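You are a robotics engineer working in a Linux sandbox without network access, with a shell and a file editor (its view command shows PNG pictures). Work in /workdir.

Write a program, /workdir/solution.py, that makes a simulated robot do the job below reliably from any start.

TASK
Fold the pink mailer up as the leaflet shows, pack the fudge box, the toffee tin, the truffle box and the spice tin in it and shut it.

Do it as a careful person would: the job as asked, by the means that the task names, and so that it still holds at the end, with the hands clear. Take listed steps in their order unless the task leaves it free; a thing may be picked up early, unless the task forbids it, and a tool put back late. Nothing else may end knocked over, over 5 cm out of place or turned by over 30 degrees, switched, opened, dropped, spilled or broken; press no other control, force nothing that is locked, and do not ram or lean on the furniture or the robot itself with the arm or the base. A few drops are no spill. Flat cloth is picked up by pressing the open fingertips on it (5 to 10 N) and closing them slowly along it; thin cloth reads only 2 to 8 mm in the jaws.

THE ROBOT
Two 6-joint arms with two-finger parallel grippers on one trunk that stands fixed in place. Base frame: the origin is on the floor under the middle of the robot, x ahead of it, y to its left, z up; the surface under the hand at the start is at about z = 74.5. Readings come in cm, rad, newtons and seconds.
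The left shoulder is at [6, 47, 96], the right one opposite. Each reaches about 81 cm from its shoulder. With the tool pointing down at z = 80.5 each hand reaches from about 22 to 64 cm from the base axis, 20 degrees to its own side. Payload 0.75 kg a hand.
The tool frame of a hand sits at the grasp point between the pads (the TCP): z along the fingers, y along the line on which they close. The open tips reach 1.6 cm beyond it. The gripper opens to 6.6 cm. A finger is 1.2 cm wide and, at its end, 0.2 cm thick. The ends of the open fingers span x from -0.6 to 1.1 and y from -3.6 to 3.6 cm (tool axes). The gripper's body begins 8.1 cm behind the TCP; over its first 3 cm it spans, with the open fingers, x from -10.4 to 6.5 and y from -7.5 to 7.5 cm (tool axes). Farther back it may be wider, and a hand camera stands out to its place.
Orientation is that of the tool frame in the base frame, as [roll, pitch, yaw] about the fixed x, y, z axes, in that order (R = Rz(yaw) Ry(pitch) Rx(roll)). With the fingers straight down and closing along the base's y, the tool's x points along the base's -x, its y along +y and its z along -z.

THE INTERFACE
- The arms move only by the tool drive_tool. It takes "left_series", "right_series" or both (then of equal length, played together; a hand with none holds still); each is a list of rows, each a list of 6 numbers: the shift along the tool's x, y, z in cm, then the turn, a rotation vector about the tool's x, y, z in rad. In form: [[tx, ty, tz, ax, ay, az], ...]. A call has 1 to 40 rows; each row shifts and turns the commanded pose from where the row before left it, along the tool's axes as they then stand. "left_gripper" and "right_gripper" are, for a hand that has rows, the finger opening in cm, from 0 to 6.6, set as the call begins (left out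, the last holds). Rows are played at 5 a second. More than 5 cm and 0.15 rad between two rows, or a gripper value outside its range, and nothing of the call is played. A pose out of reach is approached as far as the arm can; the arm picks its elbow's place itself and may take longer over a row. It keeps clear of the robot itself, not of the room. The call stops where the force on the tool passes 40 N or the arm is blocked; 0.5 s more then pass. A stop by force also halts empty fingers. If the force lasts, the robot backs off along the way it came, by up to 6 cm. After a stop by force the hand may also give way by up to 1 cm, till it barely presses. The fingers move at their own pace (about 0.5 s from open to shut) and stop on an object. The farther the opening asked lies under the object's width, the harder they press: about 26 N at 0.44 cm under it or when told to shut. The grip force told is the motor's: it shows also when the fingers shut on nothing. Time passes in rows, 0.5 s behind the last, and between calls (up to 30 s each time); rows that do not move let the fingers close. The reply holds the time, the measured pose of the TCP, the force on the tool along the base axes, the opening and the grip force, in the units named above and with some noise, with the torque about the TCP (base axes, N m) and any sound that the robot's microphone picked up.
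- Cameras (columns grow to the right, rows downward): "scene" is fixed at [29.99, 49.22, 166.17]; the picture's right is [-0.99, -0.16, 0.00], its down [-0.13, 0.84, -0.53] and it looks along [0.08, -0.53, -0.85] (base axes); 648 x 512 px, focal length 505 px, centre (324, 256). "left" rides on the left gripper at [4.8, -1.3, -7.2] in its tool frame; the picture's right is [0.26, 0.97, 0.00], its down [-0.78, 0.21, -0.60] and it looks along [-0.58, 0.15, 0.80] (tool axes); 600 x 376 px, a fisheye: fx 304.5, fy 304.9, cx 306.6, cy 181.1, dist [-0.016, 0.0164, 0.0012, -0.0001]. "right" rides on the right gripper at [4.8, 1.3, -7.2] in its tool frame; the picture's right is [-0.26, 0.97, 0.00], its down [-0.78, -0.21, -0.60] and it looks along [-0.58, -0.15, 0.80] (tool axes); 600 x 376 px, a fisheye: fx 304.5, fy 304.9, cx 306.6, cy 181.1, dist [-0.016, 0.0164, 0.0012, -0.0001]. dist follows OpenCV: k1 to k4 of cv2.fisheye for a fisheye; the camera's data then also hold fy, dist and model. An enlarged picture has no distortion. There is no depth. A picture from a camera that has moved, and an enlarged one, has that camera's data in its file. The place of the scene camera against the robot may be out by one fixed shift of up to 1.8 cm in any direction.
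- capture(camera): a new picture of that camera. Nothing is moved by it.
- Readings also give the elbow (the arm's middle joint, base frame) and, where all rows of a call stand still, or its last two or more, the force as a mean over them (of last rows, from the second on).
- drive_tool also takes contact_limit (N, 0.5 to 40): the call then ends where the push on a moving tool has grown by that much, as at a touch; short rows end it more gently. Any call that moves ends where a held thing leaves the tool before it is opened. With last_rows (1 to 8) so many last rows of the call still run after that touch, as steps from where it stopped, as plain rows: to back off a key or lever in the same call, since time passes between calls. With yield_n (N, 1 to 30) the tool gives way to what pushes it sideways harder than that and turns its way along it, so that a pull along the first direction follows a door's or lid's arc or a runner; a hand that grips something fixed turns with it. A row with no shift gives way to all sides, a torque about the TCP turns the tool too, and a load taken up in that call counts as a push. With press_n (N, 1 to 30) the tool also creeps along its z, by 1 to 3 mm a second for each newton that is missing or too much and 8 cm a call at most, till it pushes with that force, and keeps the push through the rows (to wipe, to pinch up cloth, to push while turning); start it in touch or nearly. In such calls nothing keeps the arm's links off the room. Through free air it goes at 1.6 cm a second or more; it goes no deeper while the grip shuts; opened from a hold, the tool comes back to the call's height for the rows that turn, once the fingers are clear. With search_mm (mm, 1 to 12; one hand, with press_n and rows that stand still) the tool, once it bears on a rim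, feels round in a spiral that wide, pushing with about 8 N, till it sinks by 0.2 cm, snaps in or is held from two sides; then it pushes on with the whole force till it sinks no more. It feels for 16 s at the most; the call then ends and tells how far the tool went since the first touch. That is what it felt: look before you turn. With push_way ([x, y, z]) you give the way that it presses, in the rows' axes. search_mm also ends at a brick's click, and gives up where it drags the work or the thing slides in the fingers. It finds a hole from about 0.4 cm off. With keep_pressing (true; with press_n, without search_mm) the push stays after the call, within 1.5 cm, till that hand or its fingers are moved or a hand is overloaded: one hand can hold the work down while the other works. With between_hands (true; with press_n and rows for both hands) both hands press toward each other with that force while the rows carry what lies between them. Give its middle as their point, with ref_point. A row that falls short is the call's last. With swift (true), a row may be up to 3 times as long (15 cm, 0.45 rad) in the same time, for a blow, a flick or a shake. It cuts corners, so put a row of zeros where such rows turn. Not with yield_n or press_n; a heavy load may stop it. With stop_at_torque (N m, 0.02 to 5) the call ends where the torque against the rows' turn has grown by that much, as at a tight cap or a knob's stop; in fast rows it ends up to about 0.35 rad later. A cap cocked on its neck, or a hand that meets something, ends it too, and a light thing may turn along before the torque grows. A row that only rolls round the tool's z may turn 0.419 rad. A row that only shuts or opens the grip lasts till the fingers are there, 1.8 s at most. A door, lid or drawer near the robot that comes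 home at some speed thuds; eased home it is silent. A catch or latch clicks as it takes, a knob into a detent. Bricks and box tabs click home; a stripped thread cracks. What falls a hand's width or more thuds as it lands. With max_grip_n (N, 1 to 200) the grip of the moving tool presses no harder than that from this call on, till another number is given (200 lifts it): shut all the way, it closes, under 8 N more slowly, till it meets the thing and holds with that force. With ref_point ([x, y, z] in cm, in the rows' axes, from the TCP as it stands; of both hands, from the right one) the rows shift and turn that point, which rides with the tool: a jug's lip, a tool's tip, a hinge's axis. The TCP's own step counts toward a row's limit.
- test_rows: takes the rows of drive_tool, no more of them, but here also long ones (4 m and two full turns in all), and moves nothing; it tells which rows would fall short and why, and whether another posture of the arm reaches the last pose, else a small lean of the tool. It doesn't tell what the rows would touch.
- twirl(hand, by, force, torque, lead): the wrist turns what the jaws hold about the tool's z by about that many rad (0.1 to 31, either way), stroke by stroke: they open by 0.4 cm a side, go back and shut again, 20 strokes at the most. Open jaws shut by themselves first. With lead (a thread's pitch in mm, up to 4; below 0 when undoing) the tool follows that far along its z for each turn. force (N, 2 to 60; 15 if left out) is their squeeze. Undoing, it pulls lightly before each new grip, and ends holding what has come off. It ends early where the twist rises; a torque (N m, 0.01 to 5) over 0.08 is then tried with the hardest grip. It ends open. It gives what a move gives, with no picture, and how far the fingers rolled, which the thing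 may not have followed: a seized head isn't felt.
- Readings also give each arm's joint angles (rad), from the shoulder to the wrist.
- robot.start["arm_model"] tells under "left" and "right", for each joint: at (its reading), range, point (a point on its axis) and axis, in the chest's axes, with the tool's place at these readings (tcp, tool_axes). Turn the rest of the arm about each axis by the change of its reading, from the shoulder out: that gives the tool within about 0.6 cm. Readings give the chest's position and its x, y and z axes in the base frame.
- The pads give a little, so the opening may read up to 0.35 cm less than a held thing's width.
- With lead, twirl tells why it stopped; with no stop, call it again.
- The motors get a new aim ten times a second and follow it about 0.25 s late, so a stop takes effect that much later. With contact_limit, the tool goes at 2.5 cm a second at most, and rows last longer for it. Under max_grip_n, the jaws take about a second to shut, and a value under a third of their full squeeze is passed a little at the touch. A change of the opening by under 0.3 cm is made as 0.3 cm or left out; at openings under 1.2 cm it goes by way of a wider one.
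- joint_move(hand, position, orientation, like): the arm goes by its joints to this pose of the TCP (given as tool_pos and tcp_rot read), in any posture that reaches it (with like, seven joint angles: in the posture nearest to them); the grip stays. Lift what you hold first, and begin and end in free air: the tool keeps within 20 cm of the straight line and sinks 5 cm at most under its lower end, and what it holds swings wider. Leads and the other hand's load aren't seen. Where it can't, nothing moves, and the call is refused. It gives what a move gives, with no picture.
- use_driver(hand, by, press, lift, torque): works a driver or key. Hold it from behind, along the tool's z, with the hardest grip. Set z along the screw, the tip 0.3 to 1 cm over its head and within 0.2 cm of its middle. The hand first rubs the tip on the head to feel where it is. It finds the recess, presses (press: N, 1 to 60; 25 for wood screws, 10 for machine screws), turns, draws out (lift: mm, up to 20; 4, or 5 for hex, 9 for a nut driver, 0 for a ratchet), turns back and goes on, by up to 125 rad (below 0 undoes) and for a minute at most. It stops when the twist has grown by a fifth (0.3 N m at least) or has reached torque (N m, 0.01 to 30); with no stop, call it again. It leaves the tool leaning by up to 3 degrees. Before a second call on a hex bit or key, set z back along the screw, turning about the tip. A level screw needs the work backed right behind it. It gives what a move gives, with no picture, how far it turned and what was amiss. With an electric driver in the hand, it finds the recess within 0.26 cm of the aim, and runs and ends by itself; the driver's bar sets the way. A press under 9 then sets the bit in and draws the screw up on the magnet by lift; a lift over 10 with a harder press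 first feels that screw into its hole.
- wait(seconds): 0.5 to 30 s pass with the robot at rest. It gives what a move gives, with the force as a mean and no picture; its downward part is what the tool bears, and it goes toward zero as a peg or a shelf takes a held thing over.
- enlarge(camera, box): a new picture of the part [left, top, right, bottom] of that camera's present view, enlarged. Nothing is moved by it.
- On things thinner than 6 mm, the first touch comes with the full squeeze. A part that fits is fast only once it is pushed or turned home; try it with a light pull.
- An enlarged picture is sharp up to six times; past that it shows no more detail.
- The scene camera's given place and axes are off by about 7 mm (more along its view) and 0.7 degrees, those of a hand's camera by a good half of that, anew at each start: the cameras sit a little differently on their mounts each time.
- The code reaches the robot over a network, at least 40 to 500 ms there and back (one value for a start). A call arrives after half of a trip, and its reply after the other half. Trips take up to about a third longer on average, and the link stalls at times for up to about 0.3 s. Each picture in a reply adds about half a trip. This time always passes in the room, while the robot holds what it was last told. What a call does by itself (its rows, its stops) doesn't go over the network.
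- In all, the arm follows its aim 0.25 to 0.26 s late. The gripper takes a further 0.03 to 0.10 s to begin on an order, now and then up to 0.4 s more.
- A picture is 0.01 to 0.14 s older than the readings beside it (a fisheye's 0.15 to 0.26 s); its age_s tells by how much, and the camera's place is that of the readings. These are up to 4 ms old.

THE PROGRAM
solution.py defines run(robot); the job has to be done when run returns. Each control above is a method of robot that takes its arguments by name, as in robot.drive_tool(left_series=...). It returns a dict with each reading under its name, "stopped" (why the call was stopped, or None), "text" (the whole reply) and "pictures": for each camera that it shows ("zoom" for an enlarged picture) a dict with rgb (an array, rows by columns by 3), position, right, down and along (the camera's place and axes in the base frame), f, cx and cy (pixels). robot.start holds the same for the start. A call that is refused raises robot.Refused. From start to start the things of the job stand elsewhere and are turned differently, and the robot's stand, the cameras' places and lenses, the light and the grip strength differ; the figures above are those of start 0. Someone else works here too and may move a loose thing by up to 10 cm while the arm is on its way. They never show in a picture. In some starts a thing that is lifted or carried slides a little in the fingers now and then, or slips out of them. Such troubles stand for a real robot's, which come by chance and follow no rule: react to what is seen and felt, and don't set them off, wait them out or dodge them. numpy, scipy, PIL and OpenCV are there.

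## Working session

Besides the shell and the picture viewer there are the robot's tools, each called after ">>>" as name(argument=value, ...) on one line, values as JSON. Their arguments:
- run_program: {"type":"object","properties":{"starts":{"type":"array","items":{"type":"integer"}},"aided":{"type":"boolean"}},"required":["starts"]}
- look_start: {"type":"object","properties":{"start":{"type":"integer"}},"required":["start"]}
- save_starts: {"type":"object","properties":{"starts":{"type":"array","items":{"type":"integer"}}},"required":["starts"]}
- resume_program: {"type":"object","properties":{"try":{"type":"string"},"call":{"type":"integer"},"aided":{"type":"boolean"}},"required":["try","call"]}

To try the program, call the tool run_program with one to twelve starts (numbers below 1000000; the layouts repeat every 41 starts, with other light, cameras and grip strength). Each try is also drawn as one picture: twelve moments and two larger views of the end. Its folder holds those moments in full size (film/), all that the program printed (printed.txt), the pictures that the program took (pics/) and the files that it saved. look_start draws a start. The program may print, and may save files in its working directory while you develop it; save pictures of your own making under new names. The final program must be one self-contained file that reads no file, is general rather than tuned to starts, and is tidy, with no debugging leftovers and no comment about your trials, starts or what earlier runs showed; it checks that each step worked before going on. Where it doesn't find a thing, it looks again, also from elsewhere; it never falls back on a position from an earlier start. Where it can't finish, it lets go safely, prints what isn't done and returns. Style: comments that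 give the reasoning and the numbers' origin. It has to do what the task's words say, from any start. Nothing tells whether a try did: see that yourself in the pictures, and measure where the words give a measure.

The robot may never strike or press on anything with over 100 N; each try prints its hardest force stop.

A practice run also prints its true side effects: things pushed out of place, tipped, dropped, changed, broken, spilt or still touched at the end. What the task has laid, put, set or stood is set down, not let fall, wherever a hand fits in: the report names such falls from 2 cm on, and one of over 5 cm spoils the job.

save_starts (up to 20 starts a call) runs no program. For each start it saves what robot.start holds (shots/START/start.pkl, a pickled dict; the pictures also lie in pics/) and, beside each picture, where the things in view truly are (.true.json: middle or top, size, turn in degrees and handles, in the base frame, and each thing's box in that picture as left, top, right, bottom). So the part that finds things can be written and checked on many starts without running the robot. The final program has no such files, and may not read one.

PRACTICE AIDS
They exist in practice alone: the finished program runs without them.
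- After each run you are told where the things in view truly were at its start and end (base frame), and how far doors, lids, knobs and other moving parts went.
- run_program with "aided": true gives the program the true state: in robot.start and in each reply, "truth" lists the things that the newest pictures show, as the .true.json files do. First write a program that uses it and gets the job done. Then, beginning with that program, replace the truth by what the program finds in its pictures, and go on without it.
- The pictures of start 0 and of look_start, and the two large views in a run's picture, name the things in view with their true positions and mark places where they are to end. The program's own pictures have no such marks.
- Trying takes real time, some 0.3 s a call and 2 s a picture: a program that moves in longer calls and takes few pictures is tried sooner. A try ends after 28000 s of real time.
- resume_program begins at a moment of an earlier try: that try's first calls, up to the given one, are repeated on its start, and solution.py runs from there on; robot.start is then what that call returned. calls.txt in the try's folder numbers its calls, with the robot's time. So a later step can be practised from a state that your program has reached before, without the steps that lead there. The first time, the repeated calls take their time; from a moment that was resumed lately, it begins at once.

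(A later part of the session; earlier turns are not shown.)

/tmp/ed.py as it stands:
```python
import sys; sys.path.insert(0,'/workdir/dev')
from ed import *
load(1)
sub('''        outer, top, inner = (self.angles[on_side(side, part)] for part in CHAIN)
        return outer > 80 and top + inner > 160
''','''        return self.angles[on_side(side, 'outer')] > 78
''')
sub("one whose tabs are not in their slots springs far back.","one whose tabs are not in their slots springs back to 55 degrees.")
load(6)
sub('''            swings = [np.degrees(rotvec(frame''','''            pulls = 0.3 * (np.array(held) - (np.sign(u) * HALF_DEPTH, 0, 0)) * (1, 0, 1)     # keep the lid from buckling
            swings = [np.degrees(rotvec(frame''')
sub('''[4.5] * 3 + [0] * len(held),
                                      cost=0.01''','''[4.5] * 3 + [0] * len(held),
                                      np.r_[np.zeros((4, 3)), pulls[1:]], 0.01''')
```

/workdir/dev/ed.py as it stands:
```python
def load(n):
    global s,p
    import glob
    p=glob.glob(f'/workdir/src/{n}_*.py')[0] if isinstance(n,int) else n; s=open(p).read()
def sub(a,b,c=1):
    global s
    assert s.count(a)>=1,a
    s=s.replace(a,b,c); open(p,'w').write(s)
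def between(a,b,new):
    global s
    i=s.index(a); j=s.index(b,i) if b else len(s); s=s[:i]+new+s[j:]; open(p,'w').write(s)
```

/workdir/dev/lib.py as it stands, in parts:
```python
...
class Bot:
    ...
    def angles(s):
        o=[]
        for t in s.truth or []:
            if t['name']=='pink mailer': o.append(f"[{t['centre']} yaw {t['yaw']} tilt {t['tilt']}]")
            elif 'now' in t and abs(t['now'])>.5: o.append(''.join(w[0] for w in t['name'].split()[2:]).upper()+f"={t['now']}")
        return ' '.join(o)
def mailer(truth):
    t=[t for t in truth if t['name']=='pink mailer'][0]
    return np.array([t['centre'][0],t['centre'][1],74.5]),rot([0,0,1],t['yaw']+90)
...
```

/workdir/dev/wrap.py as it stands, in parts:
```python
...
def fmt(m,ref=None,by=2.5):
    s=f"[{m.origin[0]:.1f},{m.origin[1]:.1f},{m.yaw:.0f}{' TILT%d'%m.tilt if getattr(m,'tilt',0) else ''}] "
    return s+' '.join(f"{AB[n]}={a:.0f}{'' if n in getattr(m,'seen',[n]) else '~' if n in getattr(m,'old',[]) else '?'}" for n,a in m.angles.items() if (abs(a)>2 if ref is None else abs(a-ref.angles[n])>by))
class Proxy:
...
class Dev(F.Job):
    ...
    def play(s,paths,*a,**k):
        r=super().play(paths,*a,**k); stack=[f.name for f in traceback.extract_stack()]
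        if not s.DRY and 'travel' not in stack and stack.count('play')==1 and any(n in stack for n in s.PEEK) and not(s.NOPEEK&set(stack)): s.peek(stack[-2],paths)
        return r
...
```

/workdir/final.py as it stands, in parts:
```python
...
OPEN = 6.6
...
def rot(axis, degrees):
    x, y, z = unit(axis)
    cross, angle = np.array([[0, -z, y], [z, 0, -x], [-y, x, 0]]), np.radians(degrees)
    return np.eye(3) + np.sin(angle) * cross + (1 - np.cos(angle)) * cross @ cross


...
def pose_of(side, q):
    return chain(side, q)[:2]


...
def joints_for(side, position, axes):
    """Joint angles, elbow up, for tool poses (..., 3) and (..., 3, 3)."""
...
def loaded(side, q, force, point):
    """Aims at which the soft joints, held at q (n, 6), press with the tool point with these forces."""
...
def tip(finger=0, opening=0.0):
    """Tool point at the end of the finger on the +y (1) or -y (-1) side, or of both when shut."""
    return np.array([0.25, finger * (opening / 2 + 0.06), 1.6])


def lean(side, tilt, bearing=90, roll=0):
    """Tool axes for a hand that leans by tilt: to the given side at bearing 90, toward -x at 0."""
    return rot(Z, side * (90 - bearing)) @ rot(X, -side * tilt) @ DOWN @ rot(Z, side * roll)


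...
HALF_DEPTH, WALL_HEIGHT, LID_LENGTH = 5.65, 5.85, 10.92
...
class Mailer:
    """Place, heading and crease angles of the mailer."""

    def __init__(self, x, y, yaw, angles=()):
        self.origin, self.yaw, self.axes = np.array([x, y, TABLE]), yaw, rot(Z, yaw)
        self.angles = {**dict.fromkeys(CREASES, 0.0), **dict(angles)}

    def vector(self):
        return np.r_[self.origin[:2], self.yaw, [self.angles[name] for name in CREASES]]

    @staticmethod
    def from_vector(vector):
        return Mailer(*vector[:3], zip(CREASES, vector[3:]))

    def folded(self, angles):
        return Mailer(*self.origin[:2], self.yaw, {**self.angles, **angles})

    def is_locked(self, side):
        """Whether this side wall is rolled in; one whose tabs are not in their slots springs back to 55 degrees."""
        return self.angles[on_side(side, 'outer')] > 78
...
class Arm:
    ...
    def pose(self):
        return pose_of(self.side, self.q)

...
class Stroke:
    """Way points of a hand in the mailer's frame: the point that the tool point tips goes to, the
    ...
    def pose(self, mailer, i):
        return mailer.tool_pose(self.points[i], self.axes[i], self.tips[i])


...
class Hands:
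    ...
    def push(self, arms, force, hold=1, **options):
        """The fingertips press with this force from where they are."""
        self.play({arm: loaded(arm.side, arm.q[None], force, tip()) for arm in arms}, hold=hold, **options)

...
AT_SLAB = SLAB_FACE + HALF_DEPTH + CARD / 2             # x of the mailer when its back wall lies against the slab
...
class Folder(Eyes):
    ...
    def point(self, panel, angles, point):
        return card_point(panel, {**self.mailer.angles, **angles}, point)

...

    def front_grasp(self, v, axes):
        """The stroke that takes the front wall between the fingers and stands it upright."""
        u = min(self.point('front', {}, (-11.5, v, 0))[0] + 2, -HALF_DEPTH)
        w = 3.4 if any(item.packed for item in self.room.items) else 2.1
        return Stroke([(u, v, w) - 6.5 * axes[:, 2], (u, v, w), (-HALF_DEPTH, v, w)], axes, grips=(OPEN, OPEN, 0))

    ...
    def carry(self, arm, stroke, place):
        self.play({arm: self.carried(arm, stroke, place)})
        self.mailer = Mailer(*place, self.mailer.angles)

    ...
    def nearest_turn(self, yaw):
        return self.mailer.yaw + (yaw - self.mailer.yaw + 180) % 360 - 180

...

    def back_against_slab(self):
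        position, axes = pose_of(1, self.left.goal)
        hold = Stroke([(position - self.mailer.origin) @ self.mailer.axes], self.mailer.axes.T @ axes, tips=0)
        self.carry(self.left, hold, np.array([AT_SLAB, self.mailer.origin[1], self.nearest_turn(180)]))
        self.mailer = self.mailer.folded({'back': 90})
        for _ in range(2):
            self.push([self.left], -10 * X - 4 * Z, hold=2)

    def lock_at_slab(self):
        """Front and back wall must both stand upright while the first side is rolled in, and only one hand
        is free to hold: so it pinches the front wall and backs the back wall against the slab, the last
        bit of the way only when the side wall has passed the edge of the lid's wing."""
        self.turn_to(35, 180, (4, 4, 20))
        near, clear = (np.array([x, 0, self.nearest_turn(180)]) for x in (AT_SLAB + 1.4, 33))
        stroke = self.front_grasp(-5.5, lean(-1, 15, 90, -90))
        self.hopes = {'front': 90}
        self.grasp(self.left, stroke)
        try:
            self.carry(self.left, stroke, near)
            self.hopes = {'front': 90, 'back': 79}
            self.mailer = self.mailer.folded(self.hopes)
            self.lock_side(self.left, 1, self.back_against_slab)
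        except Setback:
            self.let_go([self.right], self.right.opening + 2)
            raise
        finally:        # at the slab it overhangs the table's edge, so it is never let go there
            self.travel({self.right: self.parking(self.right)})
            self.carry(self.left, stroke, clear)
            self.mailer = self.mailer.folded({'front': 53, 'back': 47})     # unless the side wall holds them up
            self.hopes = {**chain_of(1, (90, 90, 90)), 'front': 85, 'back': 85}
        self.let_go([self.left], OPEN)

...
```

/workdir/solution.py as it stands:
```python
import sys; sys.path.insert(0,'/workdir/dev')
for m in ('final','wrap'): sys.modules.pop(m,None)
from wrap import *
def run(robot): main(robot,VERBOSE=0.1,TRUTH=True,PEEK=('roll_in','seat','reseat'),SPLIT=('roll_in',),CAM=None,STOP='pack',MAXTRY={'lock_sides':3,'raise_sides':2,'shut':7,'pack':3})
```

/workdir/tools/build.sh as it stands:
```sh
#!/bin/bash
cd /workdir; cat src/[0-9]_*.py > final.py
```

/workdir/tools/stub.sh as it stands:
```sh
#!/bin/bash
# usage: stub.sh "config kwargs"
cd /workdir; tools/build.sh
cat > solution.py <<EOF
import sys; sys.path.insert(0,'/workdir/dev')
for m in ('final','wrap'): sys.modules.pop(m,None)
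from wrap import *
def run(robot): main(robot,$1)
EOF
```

```bash
cd /workdir; for k in 0 3 12 15 7 9; do echo == $k; grep -n "follow r.*LO=.*LT=\|set_grip r\|push r" runs/132_start$k/printed.txt | head -12 | cut -c1-150; done 2>/dev/null | head -70; ls runs/137_start7 | head -30
```

```text
== 0
41:     313 follow r[1.8 9.8 6.2]g5.2 [23.2,0.1,180] LO=90 LT=12 LI=44 LB=90 LF=90
42:     315 follow r[2.  7.8 5.6]g5.2 [23.2,0.1,180] LO=90 LT=24 LI=57 LB=90 LF=90
43:     317 follow r[1.7 8.1 4.5]g4.4 [23.2,0.1,180] LO=90 LT=21 LI=89 LB=90 LF=90
45:     320 follow r[1.7 8.6 3.4]g3.4 [23.2,0.1,180] LO=88 LT=18 LI=124 LB=89 LF=89
46:     322 follow r[1.8 7.9 3.8]g3.4 [23.4,0.2,180] LO=90 LT=16 LI=117 LB=90 LF=90 LW=-1
47:     324 follow r[1.8 7.7 3.5]g3.4 [23.4,0.2,180] LO=90 LT=18 LI=123 LB=90 LF=90 LW=-1
48:     326 follow r[1.3 8.5 3.5]g1.9 [23.6,0.1,181] LO=90 LT=21 LI=136 LB=90 LF=90 LW=-1
49:     328 follow r[1.4 9.1 1.2]g1.0 [23.6,0.1,181] LO=90 LT=57 LI=122 LB=90 LF=90
50:     330 set_grip r[1.4 9.1 1.1]g0.8 [23.6,0.1,181] LO=90 LT=59 LI=120 LB=90 LF=90
64:     369 follow r[1.4 8.3 3.7]g3.3 [23.2,0.3,180] LO=90 LT=51 LI=100 LB=90 LF=90 RB=86
65:     371 follow r[1.9 8.  3.4]g3.4 [23.2,0.3,180] LO=89 LT=40 LI=100 LB=90 LW=-4 RB=86
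66:     373 follow r[1.7 7.6 3.1]g3.4 [23.2,0.3,180] LO=90 LT=38 LI=106 LB=90 LF=90 LW=-3
== 3
== 12
36:     300 follow r[1.2 9.6 6. ]g5.2 [23.2,-0.5,-180] LO=90 LT=12 LI=45 LB=90 LF=90 LW=-1
37:     302 follow r[1.3 7.6 6.1]g5.2 [23.2,-0.4,-180] LO=90 LT=16 LI=56 LB=90 LF=90 LW=-1
38:     304 follow r[1.3 7.8 4.7]g4.3 [23.2,-0.2,-180] LO=90 LT=11 LI=92 LB=90 LF=90 LW=-1
39:     306 follow r[1.5 8.2 3.1]g3.5 [23.2,-0.2,-180] LO=89 LT=13 LI=132 LB=89 LF=90 LW=-1
41:     309 follow r[1.6 7.9 3.2]g3.4 [23.2,-0.1,-180] LO=88 LT=10 LI=130 LB=89 LF=89 LW=-1
42:     311 follow r[1.5 7.7 2.6]g3.4 [23.2,-0.2,-180] LO=90 LT=10 LI=137 LB=90 LF=90 LW=-1
43:     313 follow r[1.4 8.4 2.3]g2.0 [23.3,-0.5,-180 TILT1] LO=90 LT=33 LI=132 LB=90 LF=90 RB=87
44:     315 follow r[1.6 8.9 0.5]g0.9 [23.3,-0.4,-180] LO=90 LT=59 LI=120 LB=90 LF=90 RB=87
45:     317 set_grip r[1.6 8.9 0.5]g0.9 [23.3,-0.4,-179] LO=90 LT=60 LI=120 LB=90 LF=90 RB=87
59:     357 follow r[1.6 8.  3.3]g3.5 [23.2,0.2,-180] LO=89 LT=61 LI=101 LB=90 LF=90 RO=55 RF=88
60:     359 follow r[1.7 7.9 3.2]g3.4 [23.2,0.2,-180] LO=88 LT=43 LI=102 LB=89 LF=90 RO=55 RF=88
61:     361 follow r[1.5 7.6 2.8]g3.4 [23.2,0.2,-180] LO=88 LT=43 LI=106 LB=89 LF=89 RO=55 RF=88
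== 15
== 7
39:     317 follow r[1.2 9.6 6.1]g5.2 [23.2,0.0,-180] LO=90 LT=13 LI=46 LB=90 LF=90 RB=87
40:     319 follow r[1.2 7.7 6.1]g5.2 [23.2,0.1,-180] LO=90 LT=16 LI=56 LB=90 LF=90 RB=87
41:     321 follow r[1.3 8.  4.7]g4.3 [23.2,0.2,-180] LO=90 LT=11 LI=93 LB=90 LF=90 RB=87
43:     324 follow r[1.4 8.3 3.3]g3.3 [23.2,0.3,-180] LO=88 LT=12 LI=131 LB=89 LF=89 RB=87
44:     326 follow r[1.6 7.8 3.5]g3.2 [23.2,0.3,-180] LO=90 LT=10 LI=126 LB=90 LF=90 RB=87
45:     328 follow r[1.5 7.5 3.5]g3.2 [23.3,0.3,-180 TILT1] LO=90 LT=10 LI=131 LB=90 LF=90 RB=86
46:     330 follow r[1.6 8.3 3.1]g2.1 [23.3,0.1,-180] LO=90 LT=19 LI=137 LB=90 LF=90 RB=86
47:     332 follow r[1.6 8.9 1.1]g1.0 [23.3,0.2,-180] LO=90 LT=56 LI=122 LB=90 LF=90 RB=86
48:     334 set_grip r[1.6 8.9 1.1]g0.8 [23.3,0.2,-180] LO=90 LT=59 LI=121 LB=90 LF=90 RB=86
61:     371 follow r[1.6 8.4 3.1]g3.5 [23.4,0.3,-180] LO=87 LT=41 LI=106 LB=89 LF=89
63:     374 follow r[1.7 7.8 3.1]g3.4 [23.5,0.4,-180] LO=90 LT=37 LI=106 LB=90 LF=90
64:     376 follow r[1.6 7.6 2.4]g3.3 [23.5,0.4,-180] back=86 LO=90 LT=39 LI=110 LB=90 LF=90
== 9
52:     312 follow r[1.2 9.8 6.2]g5.2 [23.2,0.4,180] LO=90 LT=11 LI=39 LB=90 LF=90
53:     314 follow r[1.5 7.7 5.9]g5.2 [23.2,0.4,180] LO=90 LT=17 LI=60 LB=90 LF=90
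55:     317 follow r[1.4 8.  4.8]g4.2 [23.2,0.6,180] LO=90 LT=16 LI=89 LB=90 LF=90
56:     319 follow r[1.3 8.2 3.6]g3.6 [23.3,0.7,180] LO=86 LT=13 LI=123 LB=89
57:     321 follow r[1.4 7.9 3.9]g3.4 [23.4,0.6,180] LO=87 LT=11 LI=123 LB=89
58:     323 follow r[1.3 7.4 3.4]g3.4 [23.4,0.7,180] LO=90 LT=12 LI=128 LB=90 LF=90
59:     325 follow r[1.3 8.3 3.3]g2.0 [23.4,0.4,180] LO=90 LT=22 LI=136 LB=90 LF=90
60:     327 follow r[1.6 8.9 0.9]g0.9 [23.4,0.4,180] LO=90 LT=57 LI=122 LB=90 LF=90
61:     329 set_grip r[1.6 8.9 0.9]g0.8 [23.4,0.4,180 TILT1] LO=90 LT=60 LI=120 LB=90 LF=90
74:     366 follow r[1.4 8.5 3.1]g3.5 [23.2,0.6,180] LO=87 LT=42 LI=104 LB=89
76:     369 follow r[1.8 7.9 3.1]g3.4 [23.3,0.7,180] LO=86 LT=38 LI=105 LB=89
77:     371 follow r[1.6 7.6 3.1]g3.4 [23.4,0.7,180] LO=90 LT=39 LI=106 LB=90 LF=90
calls.txt
film
film.png
final_used.txt
look185.pkl
look209.pkl
look216.pkl
look219.pkl
look225.pkl
look246.pkl
look252.pkl
look276.pkl
look283.pkl
look286.pkl
pics
printed.txt
solution.py
```

```bash
cd /workdir; cat > /tmp/w/e.py <<'EOF'
from ed import *
load(6)
between("    def front_grasp(self","    @staticmethod\n    def pinch",'''    def front_grasp(self, v, axes, short=0.0):
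        """The stroke that takes the front wall between the fingers and stands it up, to short of upright."""
        u, slant = min(self.point('front', {}, (-11.5, v, 0))[0] + 2, -HALF_DEPTH), rot(Y, -short)
        w, axes = 3.4 if any(item.packed for item in self.room.items) else 2.1, slant @ axes
        return Stroke([(u, v, w) - 6.5 * axes[:, 2], (u, v, w), (-HALF_DEPTH, v, 0) + w * slant @ Z], axes, grips=(OPEN, OPEN, 0))

''')
between("    def back_against_slab(self","    def lock_at_slab(self",'''    def back_against_slab(self):
        """Feels for the slab and eases off again, since a wall that leans inward is in the rolled wall's way."""
        position, axes = pose_of(1, self.left.goal)
        hold = Stroke([(position - self.mailer.origin) @ self.mailer.axes], self.mailer.axes.T @ axes, tips=0)
        self.carry(self.left, hold, np.array([AT_SLAB, self.mailer.origin[1], self.nearest_turn(180)]))
        for _ in range(2):
            self.push([self.left], -10 * X - 4 * Z, hold=2)
        eased = joints_for(1, self.left.pose()[0] + 0.35 * X, axes)
        self.play({self.left: loaded(1, eased[None], -4 * Z, tip())}, hold=2)
        self.mailer = Mailer(AT_SLAB + 0.35, *self.mailer.vector()[1:3], {**self.mailer.angles, 'back': 87})

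''')
sub("""lean(-1, 15, 90, -90))
        self.hopes = {'front': 90}""","""lean(-1, 15, 90, -90), 5)
        self.hopes = {'front': 86}""")
sub("{'front': 90, 'back': 79}","{'front': 86, 'back': 79}")
load('/workdir/dev/wrap.py')
sub("if ref is None else abs(a-ref.angles[n])>by))","if ref is None else abs(a-ref.angles[n])>by or (by==2.5 and n in('front','back') and n in getattr(m,'seen',[]))))")
EOF
tools/py /tmp/w/e.py; grep -n "front_grasp" src/*.py | cut -c1-150; tools/stub.sh "VERBOSE=5,TRUTH=True,PEEK=('roll_in','seat','reseat'),SPLIT=('roll_in',),CAM=None,LOOKS=1"
```

```text
src/6_fold.py:291:        self.grasp(holder, self.front_grasp(foot[1], upright))
src/6_fold.py:308:    def front_grasp(self, v, axes, short=0.0):
src/6_fold.py:339:        options = [(arm, self.front_grasp(v, lean(1, 0, 90, roll)), np.array([x, 0, goal]))
src/6_fold.py:430:        stroke = self.front_grasp(-5.5, lean(-1, 15, 90, -90), 5)
```

>>> resume_program(try="136_start7", call=179, aided=true)

```text
start 7: the program ran to its end; ended at 467 s after 41 calls; force stops 0; side effects: none; picture: runs/138_start7/film.png
truly, at the start (base frame, cm): pink mailer middle [27.9, -13.7, 74.6], turned -85.0 degrees; fudge box middle [49.9, 16.1, 76.3], turned -15.0 degrees; pink mailer inside top [28.3, -13.7, 74.8], turned -85.0 degrees; toffee tin middle [52.9, 24.6, 76.3], turned -26.0 degrees; truffle box middle [34.6, -45.2, 76.3], turned -108.0 degrees; spice tin middle [42.9, -48.5, 76.3], turned -119.0 degrees; pink mailer right inner wall middle [29.7, -32.3, 74.6], turned to 0.0 degrees (shut 90.0, open 0.0); pink mailer right wall top middle [29.4, -29.1, 74.6], turned to 0.0 degrees (shut 90.0, open 0.0); pink mailer right outer wall middle [29.1, -25.9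, 74.6], turned to -0.0 degrees (shut 90.0, open 0.0); pink mailer right back ear middle [37.4, -24.3, 74.6], turned to 0.0 degrees (shut 90.0, open 0.0); pink mailer left back ear middle [35.2, -1.5, 74.6], turned to 0.0 degrees (shut 90.0, open 0.0); pink mailer left wall top middle [26.4, 1.7, 74.6], turned to 0.0 degrees (shut 90.0, open 0.0); pink mailer left inner wall middle [26.1, 4.9, 74.6], turned to 0.0 degrees (shut 90.0, open 0.0); pink mailer left outer wall middle [26.8, -1.5, 74.6], turned to -0.0 degrees (shut 90.0, open 0.0); pink mailer left lid wing middle [43.9, -1.8, 74.6], turned to 0.0 degrees (shut 90.0, open 0.0); pink mailer right front ear middle [20.7, -25.9, 74.6], turned to -0.0 degrees (shut 90.0, open 0.0)
truly, at the end (base frame, cm): pink mailer middle [33.4, 0.5, 74.6], turned 90.0 degrees; fudge box middle [49.9, 16.1, 76.3], turned -15.0 degrees; pink mailer inside top [33.0, 0.5, 74.8], turned 90.0 degrees; toffee tin middle [52.9, 24.6, 76.3], turned -26.0 degrees; truffle box middle [34.6, -45.2, 76.3], turned -108.0 degrees; spice tin middle [42.9, -48.5, 76.3], turned -119.0 degrees; pink mailer right lid wing middle [27.3, 10.9, 86.0], turned to 0.7 degrees (shut 90.0, open 0.0); pink mailer right inner wall middle [33.4, 16.8, 80.9], turned to 0.9 degrees (shut 90.0, open 0.0); pink mailer left lid wing middle [27.4, -9.8, 86.0], turned to 1.4 degrees (shut 90.0, open 0.0); pink mailer right wall top middle [33.4, 14.5, 78.7], turned to -0.2 degrees (shut 90.0, open 0.0); pink mailer left wall top middle [33.4, -8.5, 80.5], turned to 88.9 degrees (shut 90.0, open 0.0); pink mailer right front ear middle [36.8, 9.9, 77.6], turned to 81.4 degrees (shut 90.0, open 0.0); pink mailer right outer wall middle [33.4, 12.1, 76.6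], turned to 41.5 degrees (shut 90.0, open 0.0); pink mailer right back ear middle [30.1, 9.8, 77.5], turned to 82.5 degrees (shut 90.0, open 0.0); pink mailer left outer wall middle [33.4, -8.8, 77.6], turned to 89.5 degrees (shut 90.0, open 0.0); pink mailer left back ear middle [30.1, -8.5, 77.5], turned to 89.5 degrees (shut 90.0, open 0.0)
truly, parts that move: pink mailer right inner wall turns from 90 (shut) to 0 (open) degrees: 0 at the start, 0 to 1 on the way, 0.9 at the end; pink mailer right wall top turns from 90 (shut) to 0 (open) degrees: 0 at the start, -0.2 to 0 on the way, -0.2 at the end; pink mailer right outer wall turns from 90 (shut) to 0 (open) degrees: -0 at the start, -0 to 42.4 on the way, 41.5 at the end; pink mailer right back ear turns from 90 (shut) to 0 (open) degrees: 0 at the start, 0 to 85.1 on the way, 82.5 at the end; pink mailer left back ear turns from 90 (shut) to 0 (open) degrees: 0 at the start, 0 to 90.1 on the way, 89.5 at the end; pink mailer left wall top turns from 90 (shut) to 0 (open) degrees: 0 at the start, 0 to 98 on the way, 88.9 at the end; pink mailer left inner wall turns from 90 (shut) to 0 (open) degrees: 0 at the start, 0 to 109.6 on the way, 90.4 at the end; pink mailer left outer wall turns from 90 (shut) to 0 (open) degrees: -0 at the start, -0 to 90.5 on the way, 89.5 at the end
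resumed 179 0.012 lock_sides [34.7,-0.2,179] front=60 back=50 LO=45 LB=74 LF=82 RO=43 RB=83 RF=81
 185 t411 [25.3,0.3,180 TILT1]  | 0.68 [-0.6 -0.3  0.3] 
     187 follow r[ 1.4 14.4  5.4]g0.0 [25.3,0.3,181 TILT1] front=85 LO=57 LB=79
     188 follow r[ 1.5 12.1  6.8]g0.0 [25.3,0.3,181 TILT1] front=85 LO=71 LB=84 LF=86
     189 follow r[ 1.4 10.2  7.6]g0.0 [25.3,0.3,180 TILT1] front=85 LO=86 LB=88 LF=89
     190 carry l[-4.7 -5.5  1.9]g0.2 [24.1,0.3,180 TILT1] front=85 LO=86 LB=89 LF=89
     191 push l[-5.4 -5.5  1.7]g0.2 [23.4,0.3,181 TILT1] front=85 LO=86 LB=89 LF=89
     192 push l[-5.3 -5.4  1.7]g0.2 [23.2,0.3,181 TILT1] front=86 LO=86 LB=89 LF=89
     193 back_against_slab l[-5.6 -5.6  1.7]g0.2 [23.5,0.4,180] front=85 LO=85 LB=89 LF=89
     194 follow r[ 1.4 10.9  6.7]g3.7 [23.6,0.5,180] front=85 LO=88 LT=3 LI=3 LB=89 LF=89
     195 follow r[1.2 9.5 6.9]g3.6 [23.7,0.6,179] front=85 LO=90 LT=20 LI=11 LB=90 LF=90
     196 follow r[1.2 8.2 6.1]g3.7 [23.7,0.7,179] front=85 LO=90 LT=54 LI=11 LB=90 LF=90
     197 follow r[1.1 7.7 5.3]g3.7 [23.7,0.7,179] front=85 LO=90 LT=82 LI=10 LB=90 LF=90
     198 follow r[1.1 7.4 4.5]g3.7 [23.7,0.7,179] front=85 LO=90 LT=95 LI=18 LB=90 LF=90
     199 follow r[1.2 7.4 3.5]g3.8 [23.7,0.6,179] front=86 LO=90 LT=97 LI=36 LB=90 LF=90
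     200 follow r[1.2 7.8 3.1]g2.8 [23.8,0.6,180] front=86 LO=90 LT=98 LI=51 LB=90 LF=90
     201 follow r[1.3 7.9 1.1]g3.1 [23.8,0.5,180] front=86 LO=90 LT=98 LI=61 LB=90 LF=90
   NOTE 202 stopped in row 3 (right hand): the held thing left the tool; the comma
     203 follow r[1.5 9.  1.3]g0.8 [23.6,0.3,180] front=85 LO=90 LT=70 LI=110 LB=90 LF=90
     204 set_grip r[1.5 9.  1.3]g0.8 [23.6,0.3,180] front=85 LO=90 LT=70 LI=110 LB=90 LF=90
     205 push r[1.5 9.1 1.2]g0.9 [23.6,0.2,180] front=85 LO=90 LT=71 LI=109 LB=90 LF=90
   NOTE 206 heard: click, click
     206 push r[1.5 9.2 1. ]g0.9 [23.5,0.2,180] front=85 LO=90 LT=80 LI=100 LB=90 LF=90
     207 let_go r[1.5 9.5 0.8]g4.0 [23.7,0.4,179] front=86 LO=90 LT=80 LI=99 LB=90 LF=90
 210 t447 [23.7,0.4,180] LO=90 LT=80 LI=99 LB=90 LF=90 | 0.61 [-0.5 -0.4 -0.2] VIS LB=76/90
     212 follow r[-2.4  8.9  6.2]g0.0 [23.7,0.3,180] front=86
lock_at_slab 0 r0.5 r0.1:  220 t467 [33.4,0.5,180] front=86 back=87 LI=73~ LF=83~ | 0.62 [-0.5 -0.2 -0.2] VIS LT=66/89
```

```bash
cd /workdir; ls; wc -l src/*.py final.py; cat tools/stub.sh; cat dev/wrap.py
```

```text
__pycache__
dev
final.py
pics
runs
shots
solution.py
src
start0
tools
   376 src/1_geometry.py
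   272 src/2_vision.py
   111 src/3_items.py
   353 src/4_motion.py
   163 src/5_look.py
   460 src/6_fold.py
   225 src/7_close.py
  1960 final.py
  3920 total
#!/bin/bash
# usage: stub.sh "config kwargs"
cd /workdir; tools/build.sh
cat > solution.py <<EOF
import sys; sys.path.insert(0,'/workdir/dev')
for m in ('final','wrap'): sys.modules.pop(m,None)
from wrap import *
def run(robot): main(robot,$1)
EOF
"""development wrapper: logging, truth, resume, dry runs"""
import sys,os,re,pickle,time,traceback,importlib.util,shutil,numpy as np,cv2
sys.path.insert(0,'/workdir')
import final as F
from final import X,Y,Z,Mailer
np.set_printoptions(precision=1,suppress=True,linewidth=200)
LONG={'outer wall':'outer','wall top':'top','inner wall':'inner','lid wing':'wing','front wall':'front','back wall':'back','tuck flap':'flap'}
def cname(n):
    n=n[12:]
    if n in LONG or n=='lid': return LONG.get(n,n)
    s,_,r=n.partition(' '); return s+' '+LONG.get(r,r)
AB={n:(n[0].upper()+{'outer':'O','top':'T','inner':'I','back ear':'B','front ear':'F','wing':'W'}[n.split(' ',1)[1]] if ' ' in n else n) for n in F.CREASES}
def true_mailer(truth,base,since=-1):
    ang=dict(base.angles); pose=base.vector()[:3]; seen=set(); old=set(); tilt=0
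    for t in truth:
        if t['name']=='pink mailer': pose=[*t['centre'][:2],base.yaw+(t['yaw']+90-base.yaw+180)%360-180]; seen.add('pose'); tilt=t.get('tilt',0)
        elif 'now' in t and cname(t['name']) in ang: ang[cname(t['name'])]=t['now']; (seen if t.get('n',0)>=since else old).add(cname(t['name']))
    m=Mailer(*pose,ang); m.seen=seen; m.old=old; m.tilt=tilt; return m
def fmt(m,ref=None,by=2.5):
    s=f"[{m.origin[0]:.1f},{m.origin[1]:.1f},{m.yaw:.0f}{' TILT%d'%m.tilt if getattr(m,'tilt',0) else ''}] "
    return s+' '.join(f"{AB[n]}={a:.0f}{'' if n in getattr(m,'seen',[n]) else '~' if n in getattr(m,'old',[]) else '?'}" for n,a in m.angles.items() if (abs(a)>2 if ref is None else abs(a-ref.angles[n])>by or (by==2.5 and n in('front','back') and n in getattr(m,'seen',[]))))
class Proxy:
    def __init__(s,robot):
        s.r=robot; s.start=robot.start; s.Refused=getattr(robot,'Refused',None); s.n=0; s.known={}; s.last={'clock':robot.start['clock']}; s.note(robot.start)
    def note(s,r):
        for t in r.get('truth') or []: s.known[t['name']]=dict(t,n=s.n)
    @property
    def truth(s): return list(s.known.values())
    def __getattr__(s,name):
        def call(**k):
            r=getattr(s.r,name)(**k); s.n+=1; s.last={'clock':r.get('clock',s.last['clock'])}; s.note(r)
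            if name not in('capture','enlarge'):
                s.F={h:np.array(r[h+'_wrist_force']) for h in('left','right') if h+'_wrist_force' in r}
                for h,sd in(('left',1),('right',-1)):
                    if h+'_joint angles' in r and r[h+'_joint angles'][5]<0: print('   FLIPPED',s.n,h)
                extra=[l for l in r['text'].split('\n') if l and not re.match(r'(stops so far|clock|left_|right_|chest|left joints|right joints)',l)]
                if extra: print('   NOTE',s.n,*[x[:70 if 'out of reach' not in x else 0]+(x[:10]+x[60:220] if 'out of reach' in x else '') for x in extra if 'force on the tool passed' not in x])
            return r
        return call
class Dev(F.Job):
    ZOOM=True; NOPEEK={'turn_to','withdraw','recover'}; PEEK=(); SPLIT=(); MAXTRY={}; FORCES=False; CAM=None; TRUTH=False; DRY=False; STOP=None; LOOKS=999; VERBOSE=False; ITEMS_TRUE=True
    def save(s):
        if not s.DRY: pickle.dump((s.robot.n,{k:v for k,v in s.__dict__.items() if k not in('robot','whys')},s.robot.last,s.robot.known),open(f"/workdir/dev/st/{s.robot.last['clock']}_{os.getpid()}.pkl",'wb'))
    def log(s,kind,**k):
        if not s.DRY: pickle.dump(k,open(f'{kind}{s.robot.n:03d}.pkl','wb'))
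    def view(s,arm):
        if s.DRY: return F.Camera(arm,arm.measured)
        v=super().view(arm); v.args=dict(arm=pickle.dumps(arm),other=pickle.dumps(s.other(arm)),pic={'rgb':cv2.imencode('.png',v.rgb)[1]}); s.recent=getattr(s,'recent',[])[-13:]+[v.args]; return v
    def calibrate(s):
        if s.DRY: s.mailer=s.robot.r.mailer; s.room.note_leaflet(s.mailer); return
        super().calibrate(); s.log('cal',views=s.recent,truth=s.robot.start.get('truth')); s.recent=[]
        print('calibrated',s.robot.n,s.robot.last['clock'],s.mailer.vector()[:3],fmt(true_mailer(s.robot.start.get('truth') or [],s.mailer)))
        for a in s.arms: print('  ',np.degrees(a.errors[:6]),a.errors[6:9],'lag',(a.lag*1e3).astype(int).tolist())
    def anchor(s,arm):
        if s.DRY: return
        b=(arm.measured-arm.commanded)*1e3; super().anchor(arm); print('   anchor',arm.name,b.astype(int),((arm.measured-arm.commanded)*1e3).astype(int))
    def true_items(s,items):
        T=s.robot.known
        for i in items:
            t=T[i.name]; i.top=np.array(t['centre'])+Z*i.size[2]/2; i.yaw=t['yaw']
    def scan(s,items):
        if s.DRY: return s.true_items(items)
        s.recent=[]
        try: super().scan(items)
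        finally: s.log('survey',views=s.recent,truth=s.robot.truth)
        if s.robot.truth: print('scan',len(s.recent),*[i.top[:2]-s.robot.known[i.name]['centre'][:2] for i in items if i.name in s.robot.known])
    def find_item(s,item):
        if s.DRY: return s.true_items([item])
        s.recent=[]; b=item.top.copy()
        try: super().find_item(item)
        finally: s.log('item',views=s.recent,truth=s.robot.truth,name=item.name)
        print(f' found {item.name} {len(s.recent)}',item.top-b,item.name in s.robot.known and item.top[:2]-s.robot.known[item.name]['centre'][:2],end=' ')
    def pick(s,arm,item):
        if s.DRY: s.attempt=1; s.view=lambda arm:None; O=F.Overview; F.Overview=lambda *a:type('o',(),{'find':lambda *a:(0,0,0)})()
        s.recent=[]; b=item.top.copy()
        try: super().pick(arm,item)
        finally:
            if s.DRY: F.Overview=O; del s.view
            else: s.log('hover',views=s.recent,truth=s.robot.truth,name=item.name); print('hover',item.top[:2]-b[:2],arm.opening,end=' ')
    def zoom(s,P,rad):
        c=s.scene; q=(P-c['position'])@np.c_[c['right'],c['down'],c['along']]; x,y=np.array([c['cx'],c['cy']])+c['f']*q[:2]/q[2]; w=rad*c['f']/q[2]
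        s.robot.enlarge(camera='scene',box=[int(v) for v in(max(0,x-1.26*w),max(0,y-w),min(648,x+1.26*w),min(512,y+w))])
    def interpret(s,views,errors):
        if s.DRY:
            s.mailer=s.mailer.folded(s.hopes); return F.Sighting(s.mailer,1,np.zeros(3))
        t0=time.process_time(); S=super().interpret(views,errors); m=S.mailer; s.dt=time.process_time()-t0
        T=true_mailer(s.robot.truth,m,s.free_since)
        s.log('look',views=[v.args for v in views],before=s.mailer,hopes=s.hopes,errors=errors,truth=T,raw=s.robot.truth,items=pickle.dumps(s.room))
        tail=f"| {S.found:.2f}"+''.join(f' ±{AB[n]}{d:.0f}' for n,d in zip(F.CREASES,S.doubts[3:]) if d>3.5 and not n.endswith(('top','inner')))
        if not s.robot.truth: print(f" {s.robot.n} t{s.robot.last['clock']:.0f}",fmt(m,s.mailer),tail); return S
        for n in T.old:
            if n in s.hopes or abs(m.angles[n]-T.angles[n])<9 or abs(m.angles[n]-s.mailer.angles[n])<6: T.angles[n]=m.angles[n]
        bad=' '.join(f"{AB[n]}={a:.0f}/{T.angles[n]:.0f}" for n,a in m.angles.items() if abs(a-T.angles[n])>(9 if n.endswith(('top','inner')) else 5)); d=m.vector()[:3]-T.vector()[:3]
        print(f" {s.robot.n} t{s.robot.last['clock']:.0f}",fmt(T,s.mailer,5),tail,d if (np.abs(d)>(.45,.45,2)).any() else '',bad and 'VIS '+bad)
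        if not s.TRUTH or not(bad or (np.abs(d)>(.7,.7,3)).any()): return S
        return F.Sighting(F.refine(views,T,errors,np.r_[.3,.3,1,[.5 if n in T.seen else 5 for n in F.CREASES]],(5,3,3)).mailer,1,np.zeros(3))
    def look(s,holder=None):
        s.free_since=s.robot.n; super().look(holder); s.recent=[]
        if holder is None:
            s.save(); Dev.LOOKS-=1
            if Dev.LOOKS<=0: raise SystemExit
    def plan(s,*a,**k):
        p=super().plan(*a,**k); s.costs=getattr(s,'costs',[])+[f'{p.arm.name[0]}{p.cost:.1f}']
        s.whys=getattr(s,'whys',[])[-6:]+[(p.stroke,(p,a[2],k.get('bare',4),k.get('beside')))]
        return p
    def approach(s,strokes,park=False):
        for st,why in getattr(s,'whys',[]):
            if s.VERBOSE and why[0].cost>s.VERBOSE and any(st is x for x in strokes.values()): s.explain(*why)
        super().approach(strokes,park)
    def begin(s,plan):
        if plan.cost>20:
            for st,why in s.whys:
                if why[0].cost>15: s.explain(*why)
        super().begin(plan)
    def explain(s,p,shapes,bare,beside):
        st=p.stroke; arm=p.arm; q=F.joints_for(arm.side,*s.mailer.tool_pose(st.points,st.axes,st.tips)); o=s.other(arm); R=[]
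        oq=F.joints_for(o.side,*p.holder.pose(s.mailer,0)) if p.holder else beside if beside is not None else F.joints_for(o.side,*s.parking(o)); ob,orr=F.arm_balls(o.side,oq[None],0)
        for i in range(len(q)):
            c,r=F.arm_balls(arm.side,q[i:i+1],st.grips[i]); own=np.r_[F.hand_balls(arm.side,st.grips[i])[:,:3],np.full((6,3),99)]
            card=s.mailer.folded(shapes[min(i,len(shapes)-1)]).gap(c)[0]+9*(np.linalg.norm(own-st.tips[i],axis=1)<bare)-r; fx=s.fixed_gap(arm,q[i:i+1],c)[0]-r; m=np.minimum(q[i]-F.JOINT_LOW,F.JOINT_HIGH-q[i])
            R.append((card.min(),card.argmin(),fx.min(),fx.argmin(),12*m.min(),m.argmin()+1,F.ball_gap(c,r,ob[0],orr)[0],0))
        R=np.array(R); print('    ?',arm.name,*[f'{n} {R[:,j].min():.1f}@{R[:,j].argmin()}/{R[R[:,j].argmin(),j+1]:.0f}' for n,j in(('card',0),('fixed',2),('joint',4),('other',6))],p.holder and f'hold {p.holder.points[0]} {s.rate(o,[p.holder],shapes,2.2,2)[0]}')
    def until(s,done,move,failure,tries=5):
        def logged():
            s.costs=[]
            if s.attempt>=s.MAXTRY.get(s.stage,99): print('ABORT'); raise SystemExit
            s.ops=[]
            try: move()
            except F.Setback:
                if s.DRY: print('   at',[f.name for f in traceback.extract_tb(sys.exc_info()[2])][1:]); 
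                raise
            finally: print(s.ops[0] if s.ops else move.__name__,s.attempt,*s.costs,end=': ')
        super().until(done,logged,failure,tries)
    def play(s,paths,*a,**k):
        r=super().play(paths,*a,**k); stack=[f.name for f in traceback.extract_stack()]
        if not s.DRY and 'travel' not in stack and stack.count('play')==1 and any(n in stack for n in s.PEEK) and not(s.NOPEEK&set(stack)): s.peek(stack[-2],paths)
        return r
    def follow(s,strokes,*a,**k):
        stack=[f.name for f in traceback.extract_stack()]
        if s.DRY or not any(n in stack for n in s.SPLIT) or 'begin' in stack or 'lift_edge' in stack: return super().follow(strokes,*a,**k)
        n=len(next(iter(strokes.values())).points)
        for i in range(1,n): super().follow({arm:st[i-1:i+1] for arm,st in strokes.items()},*a,**k)
    def peek(s,tag,arms,rad=14):
        c=s.scene; P=s.mailer.to_base((0,0,4)); q=(P-c['position'])@np.c_[c['right'],c['down'],c['along']]; x,y=np.array([c['cx'],c['cy']])+c['f']*q[:2]/q[2]; w=rad*c['f']/q[2]
        if not s.CAM: pass
        elif s.CAM=='scene': s.robot.enlarge(camera='scene',box=[int(v) for v in(max(0,x-1.26*w),max(0,y-w),min(648,x+1.26*w),min(512,y+w))])
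        else:
            a=list(arms)[-1]; s.robot.enlarge(camera=a.name,box=[110,70,500,314]) if s.CAM=='hand' else s.robot.capture(camera=a.name)
        T=true_mailer([t for t in s.robot.truth if t['n']>=s.robot.n-1],s.mailer)
        print('    ',s.robot.n,tag,*[f"{a.name[0]}{s.mailer.axes.T@(a.pose()[0]+a.pose()[1]@F.tip()-s.mailer.origin)}g{a.opening:.1f}" for a in arms],fmt(T,s.mailer),*[f'{a.name[0]}F{s.robot.F[a.name].round()} lag{((a.measured-a.commanded)*1e3).astype(int)}' for a in arms if s.FORCES])
def named(n):
    def op(s,*a,**k):
        s.ops=getattr(s,'ops',[])+[n]; return getattr(F.Job,n)(s,*a,**k)
    setattr(Dev,n,op)
for n in 'pry tilt drag fold_ear lift_side turn lock_at_slab lock_second_side reseat pack_item fold_wings fold_flap lead_wings_in tuck_flap press_lid'.split(): named(n)
def fix(job):
    for a in getattr(job,'arms',job):
        a.__dict__.setdefault('adrift',False)
        if not hasattr(a,'lens'):
            c=pickle.load(open('/workdir/shots/5/start.pkl','rb'))['pictures'][a.name]; a.lens={'size':(376,600),**{k:c[k] for k in('f','fy','cx','cy','dist')}}
def main(robot,cls=None,then=None,**config):
    cls=cls or Dev
    for k,v in config.items(): setattr(Dev,k,v)
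    p=Proxy(robot)
    if robot.start['clock']>0:
        D='/workdir/dev/st/'; C=[pickle.load(open(D+f,'rb')) for f in os.listdir(D) if abs(robot.start['clock']-float(f.split('_')[0]))<3]
        dist=lambda c:sum(np.abs(c[1][h].measured-F.joints_for(sd,np.array(robot.start[h+'_tool_pos']),F.Rotation.from_euler('xyz',robot.start[h+'_tcp_rot']).as_matrix())).sum() for h,sd in(('left',1),('right',-1)))+.01*abs(c[2]['clock']-robot.start['clock'])
        c=min(C,key=dist); job=cls.__new__(cls); job.__dict__.update(c[1]); job.robot=p; p.n=c[0]; job.room.__dict__.setdefault('in_hand',None); job.__dict__.setdefault('caution',0.); job.__dict__.setdefault('clicks',0); [i.__dict__.setdefault('tint',j.tint) for i,j in zip(job.room.items,F.items_to_pack())]; fix(job); p.known={**(c[3] if len(c)>3 else {}),**{k:dict(v,n=p.n) for k,v in p.known.items()}}; print('resumed',c[0],round(dist(c),3),job.stage,fmt(job.mailer))
    else: job=cls(p); job.stage='calibrate'; job.scene={k:v for k,v in robot.start['pictures']['scene'].items() if k!='rgb'}
    if not Dev.DRY: shutil.copy('/workdir/final.py','final_used.txt')
    S=F.Job.STAGES
    try:
        if then: return then(job)
        for stage in S[S.index(job.stage):]:
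            job.stage=stage
            if stage!='calibrate': job.save()
            if stage==Dev.STOP: break
            getattr(job,stage)()
        print('END',p.n,p.last['clock'])
    except SystemExit: pass
    except (F.GiveUp,F.Setback) as e: print('GAVE UP',e); job.recover()
    return job
```

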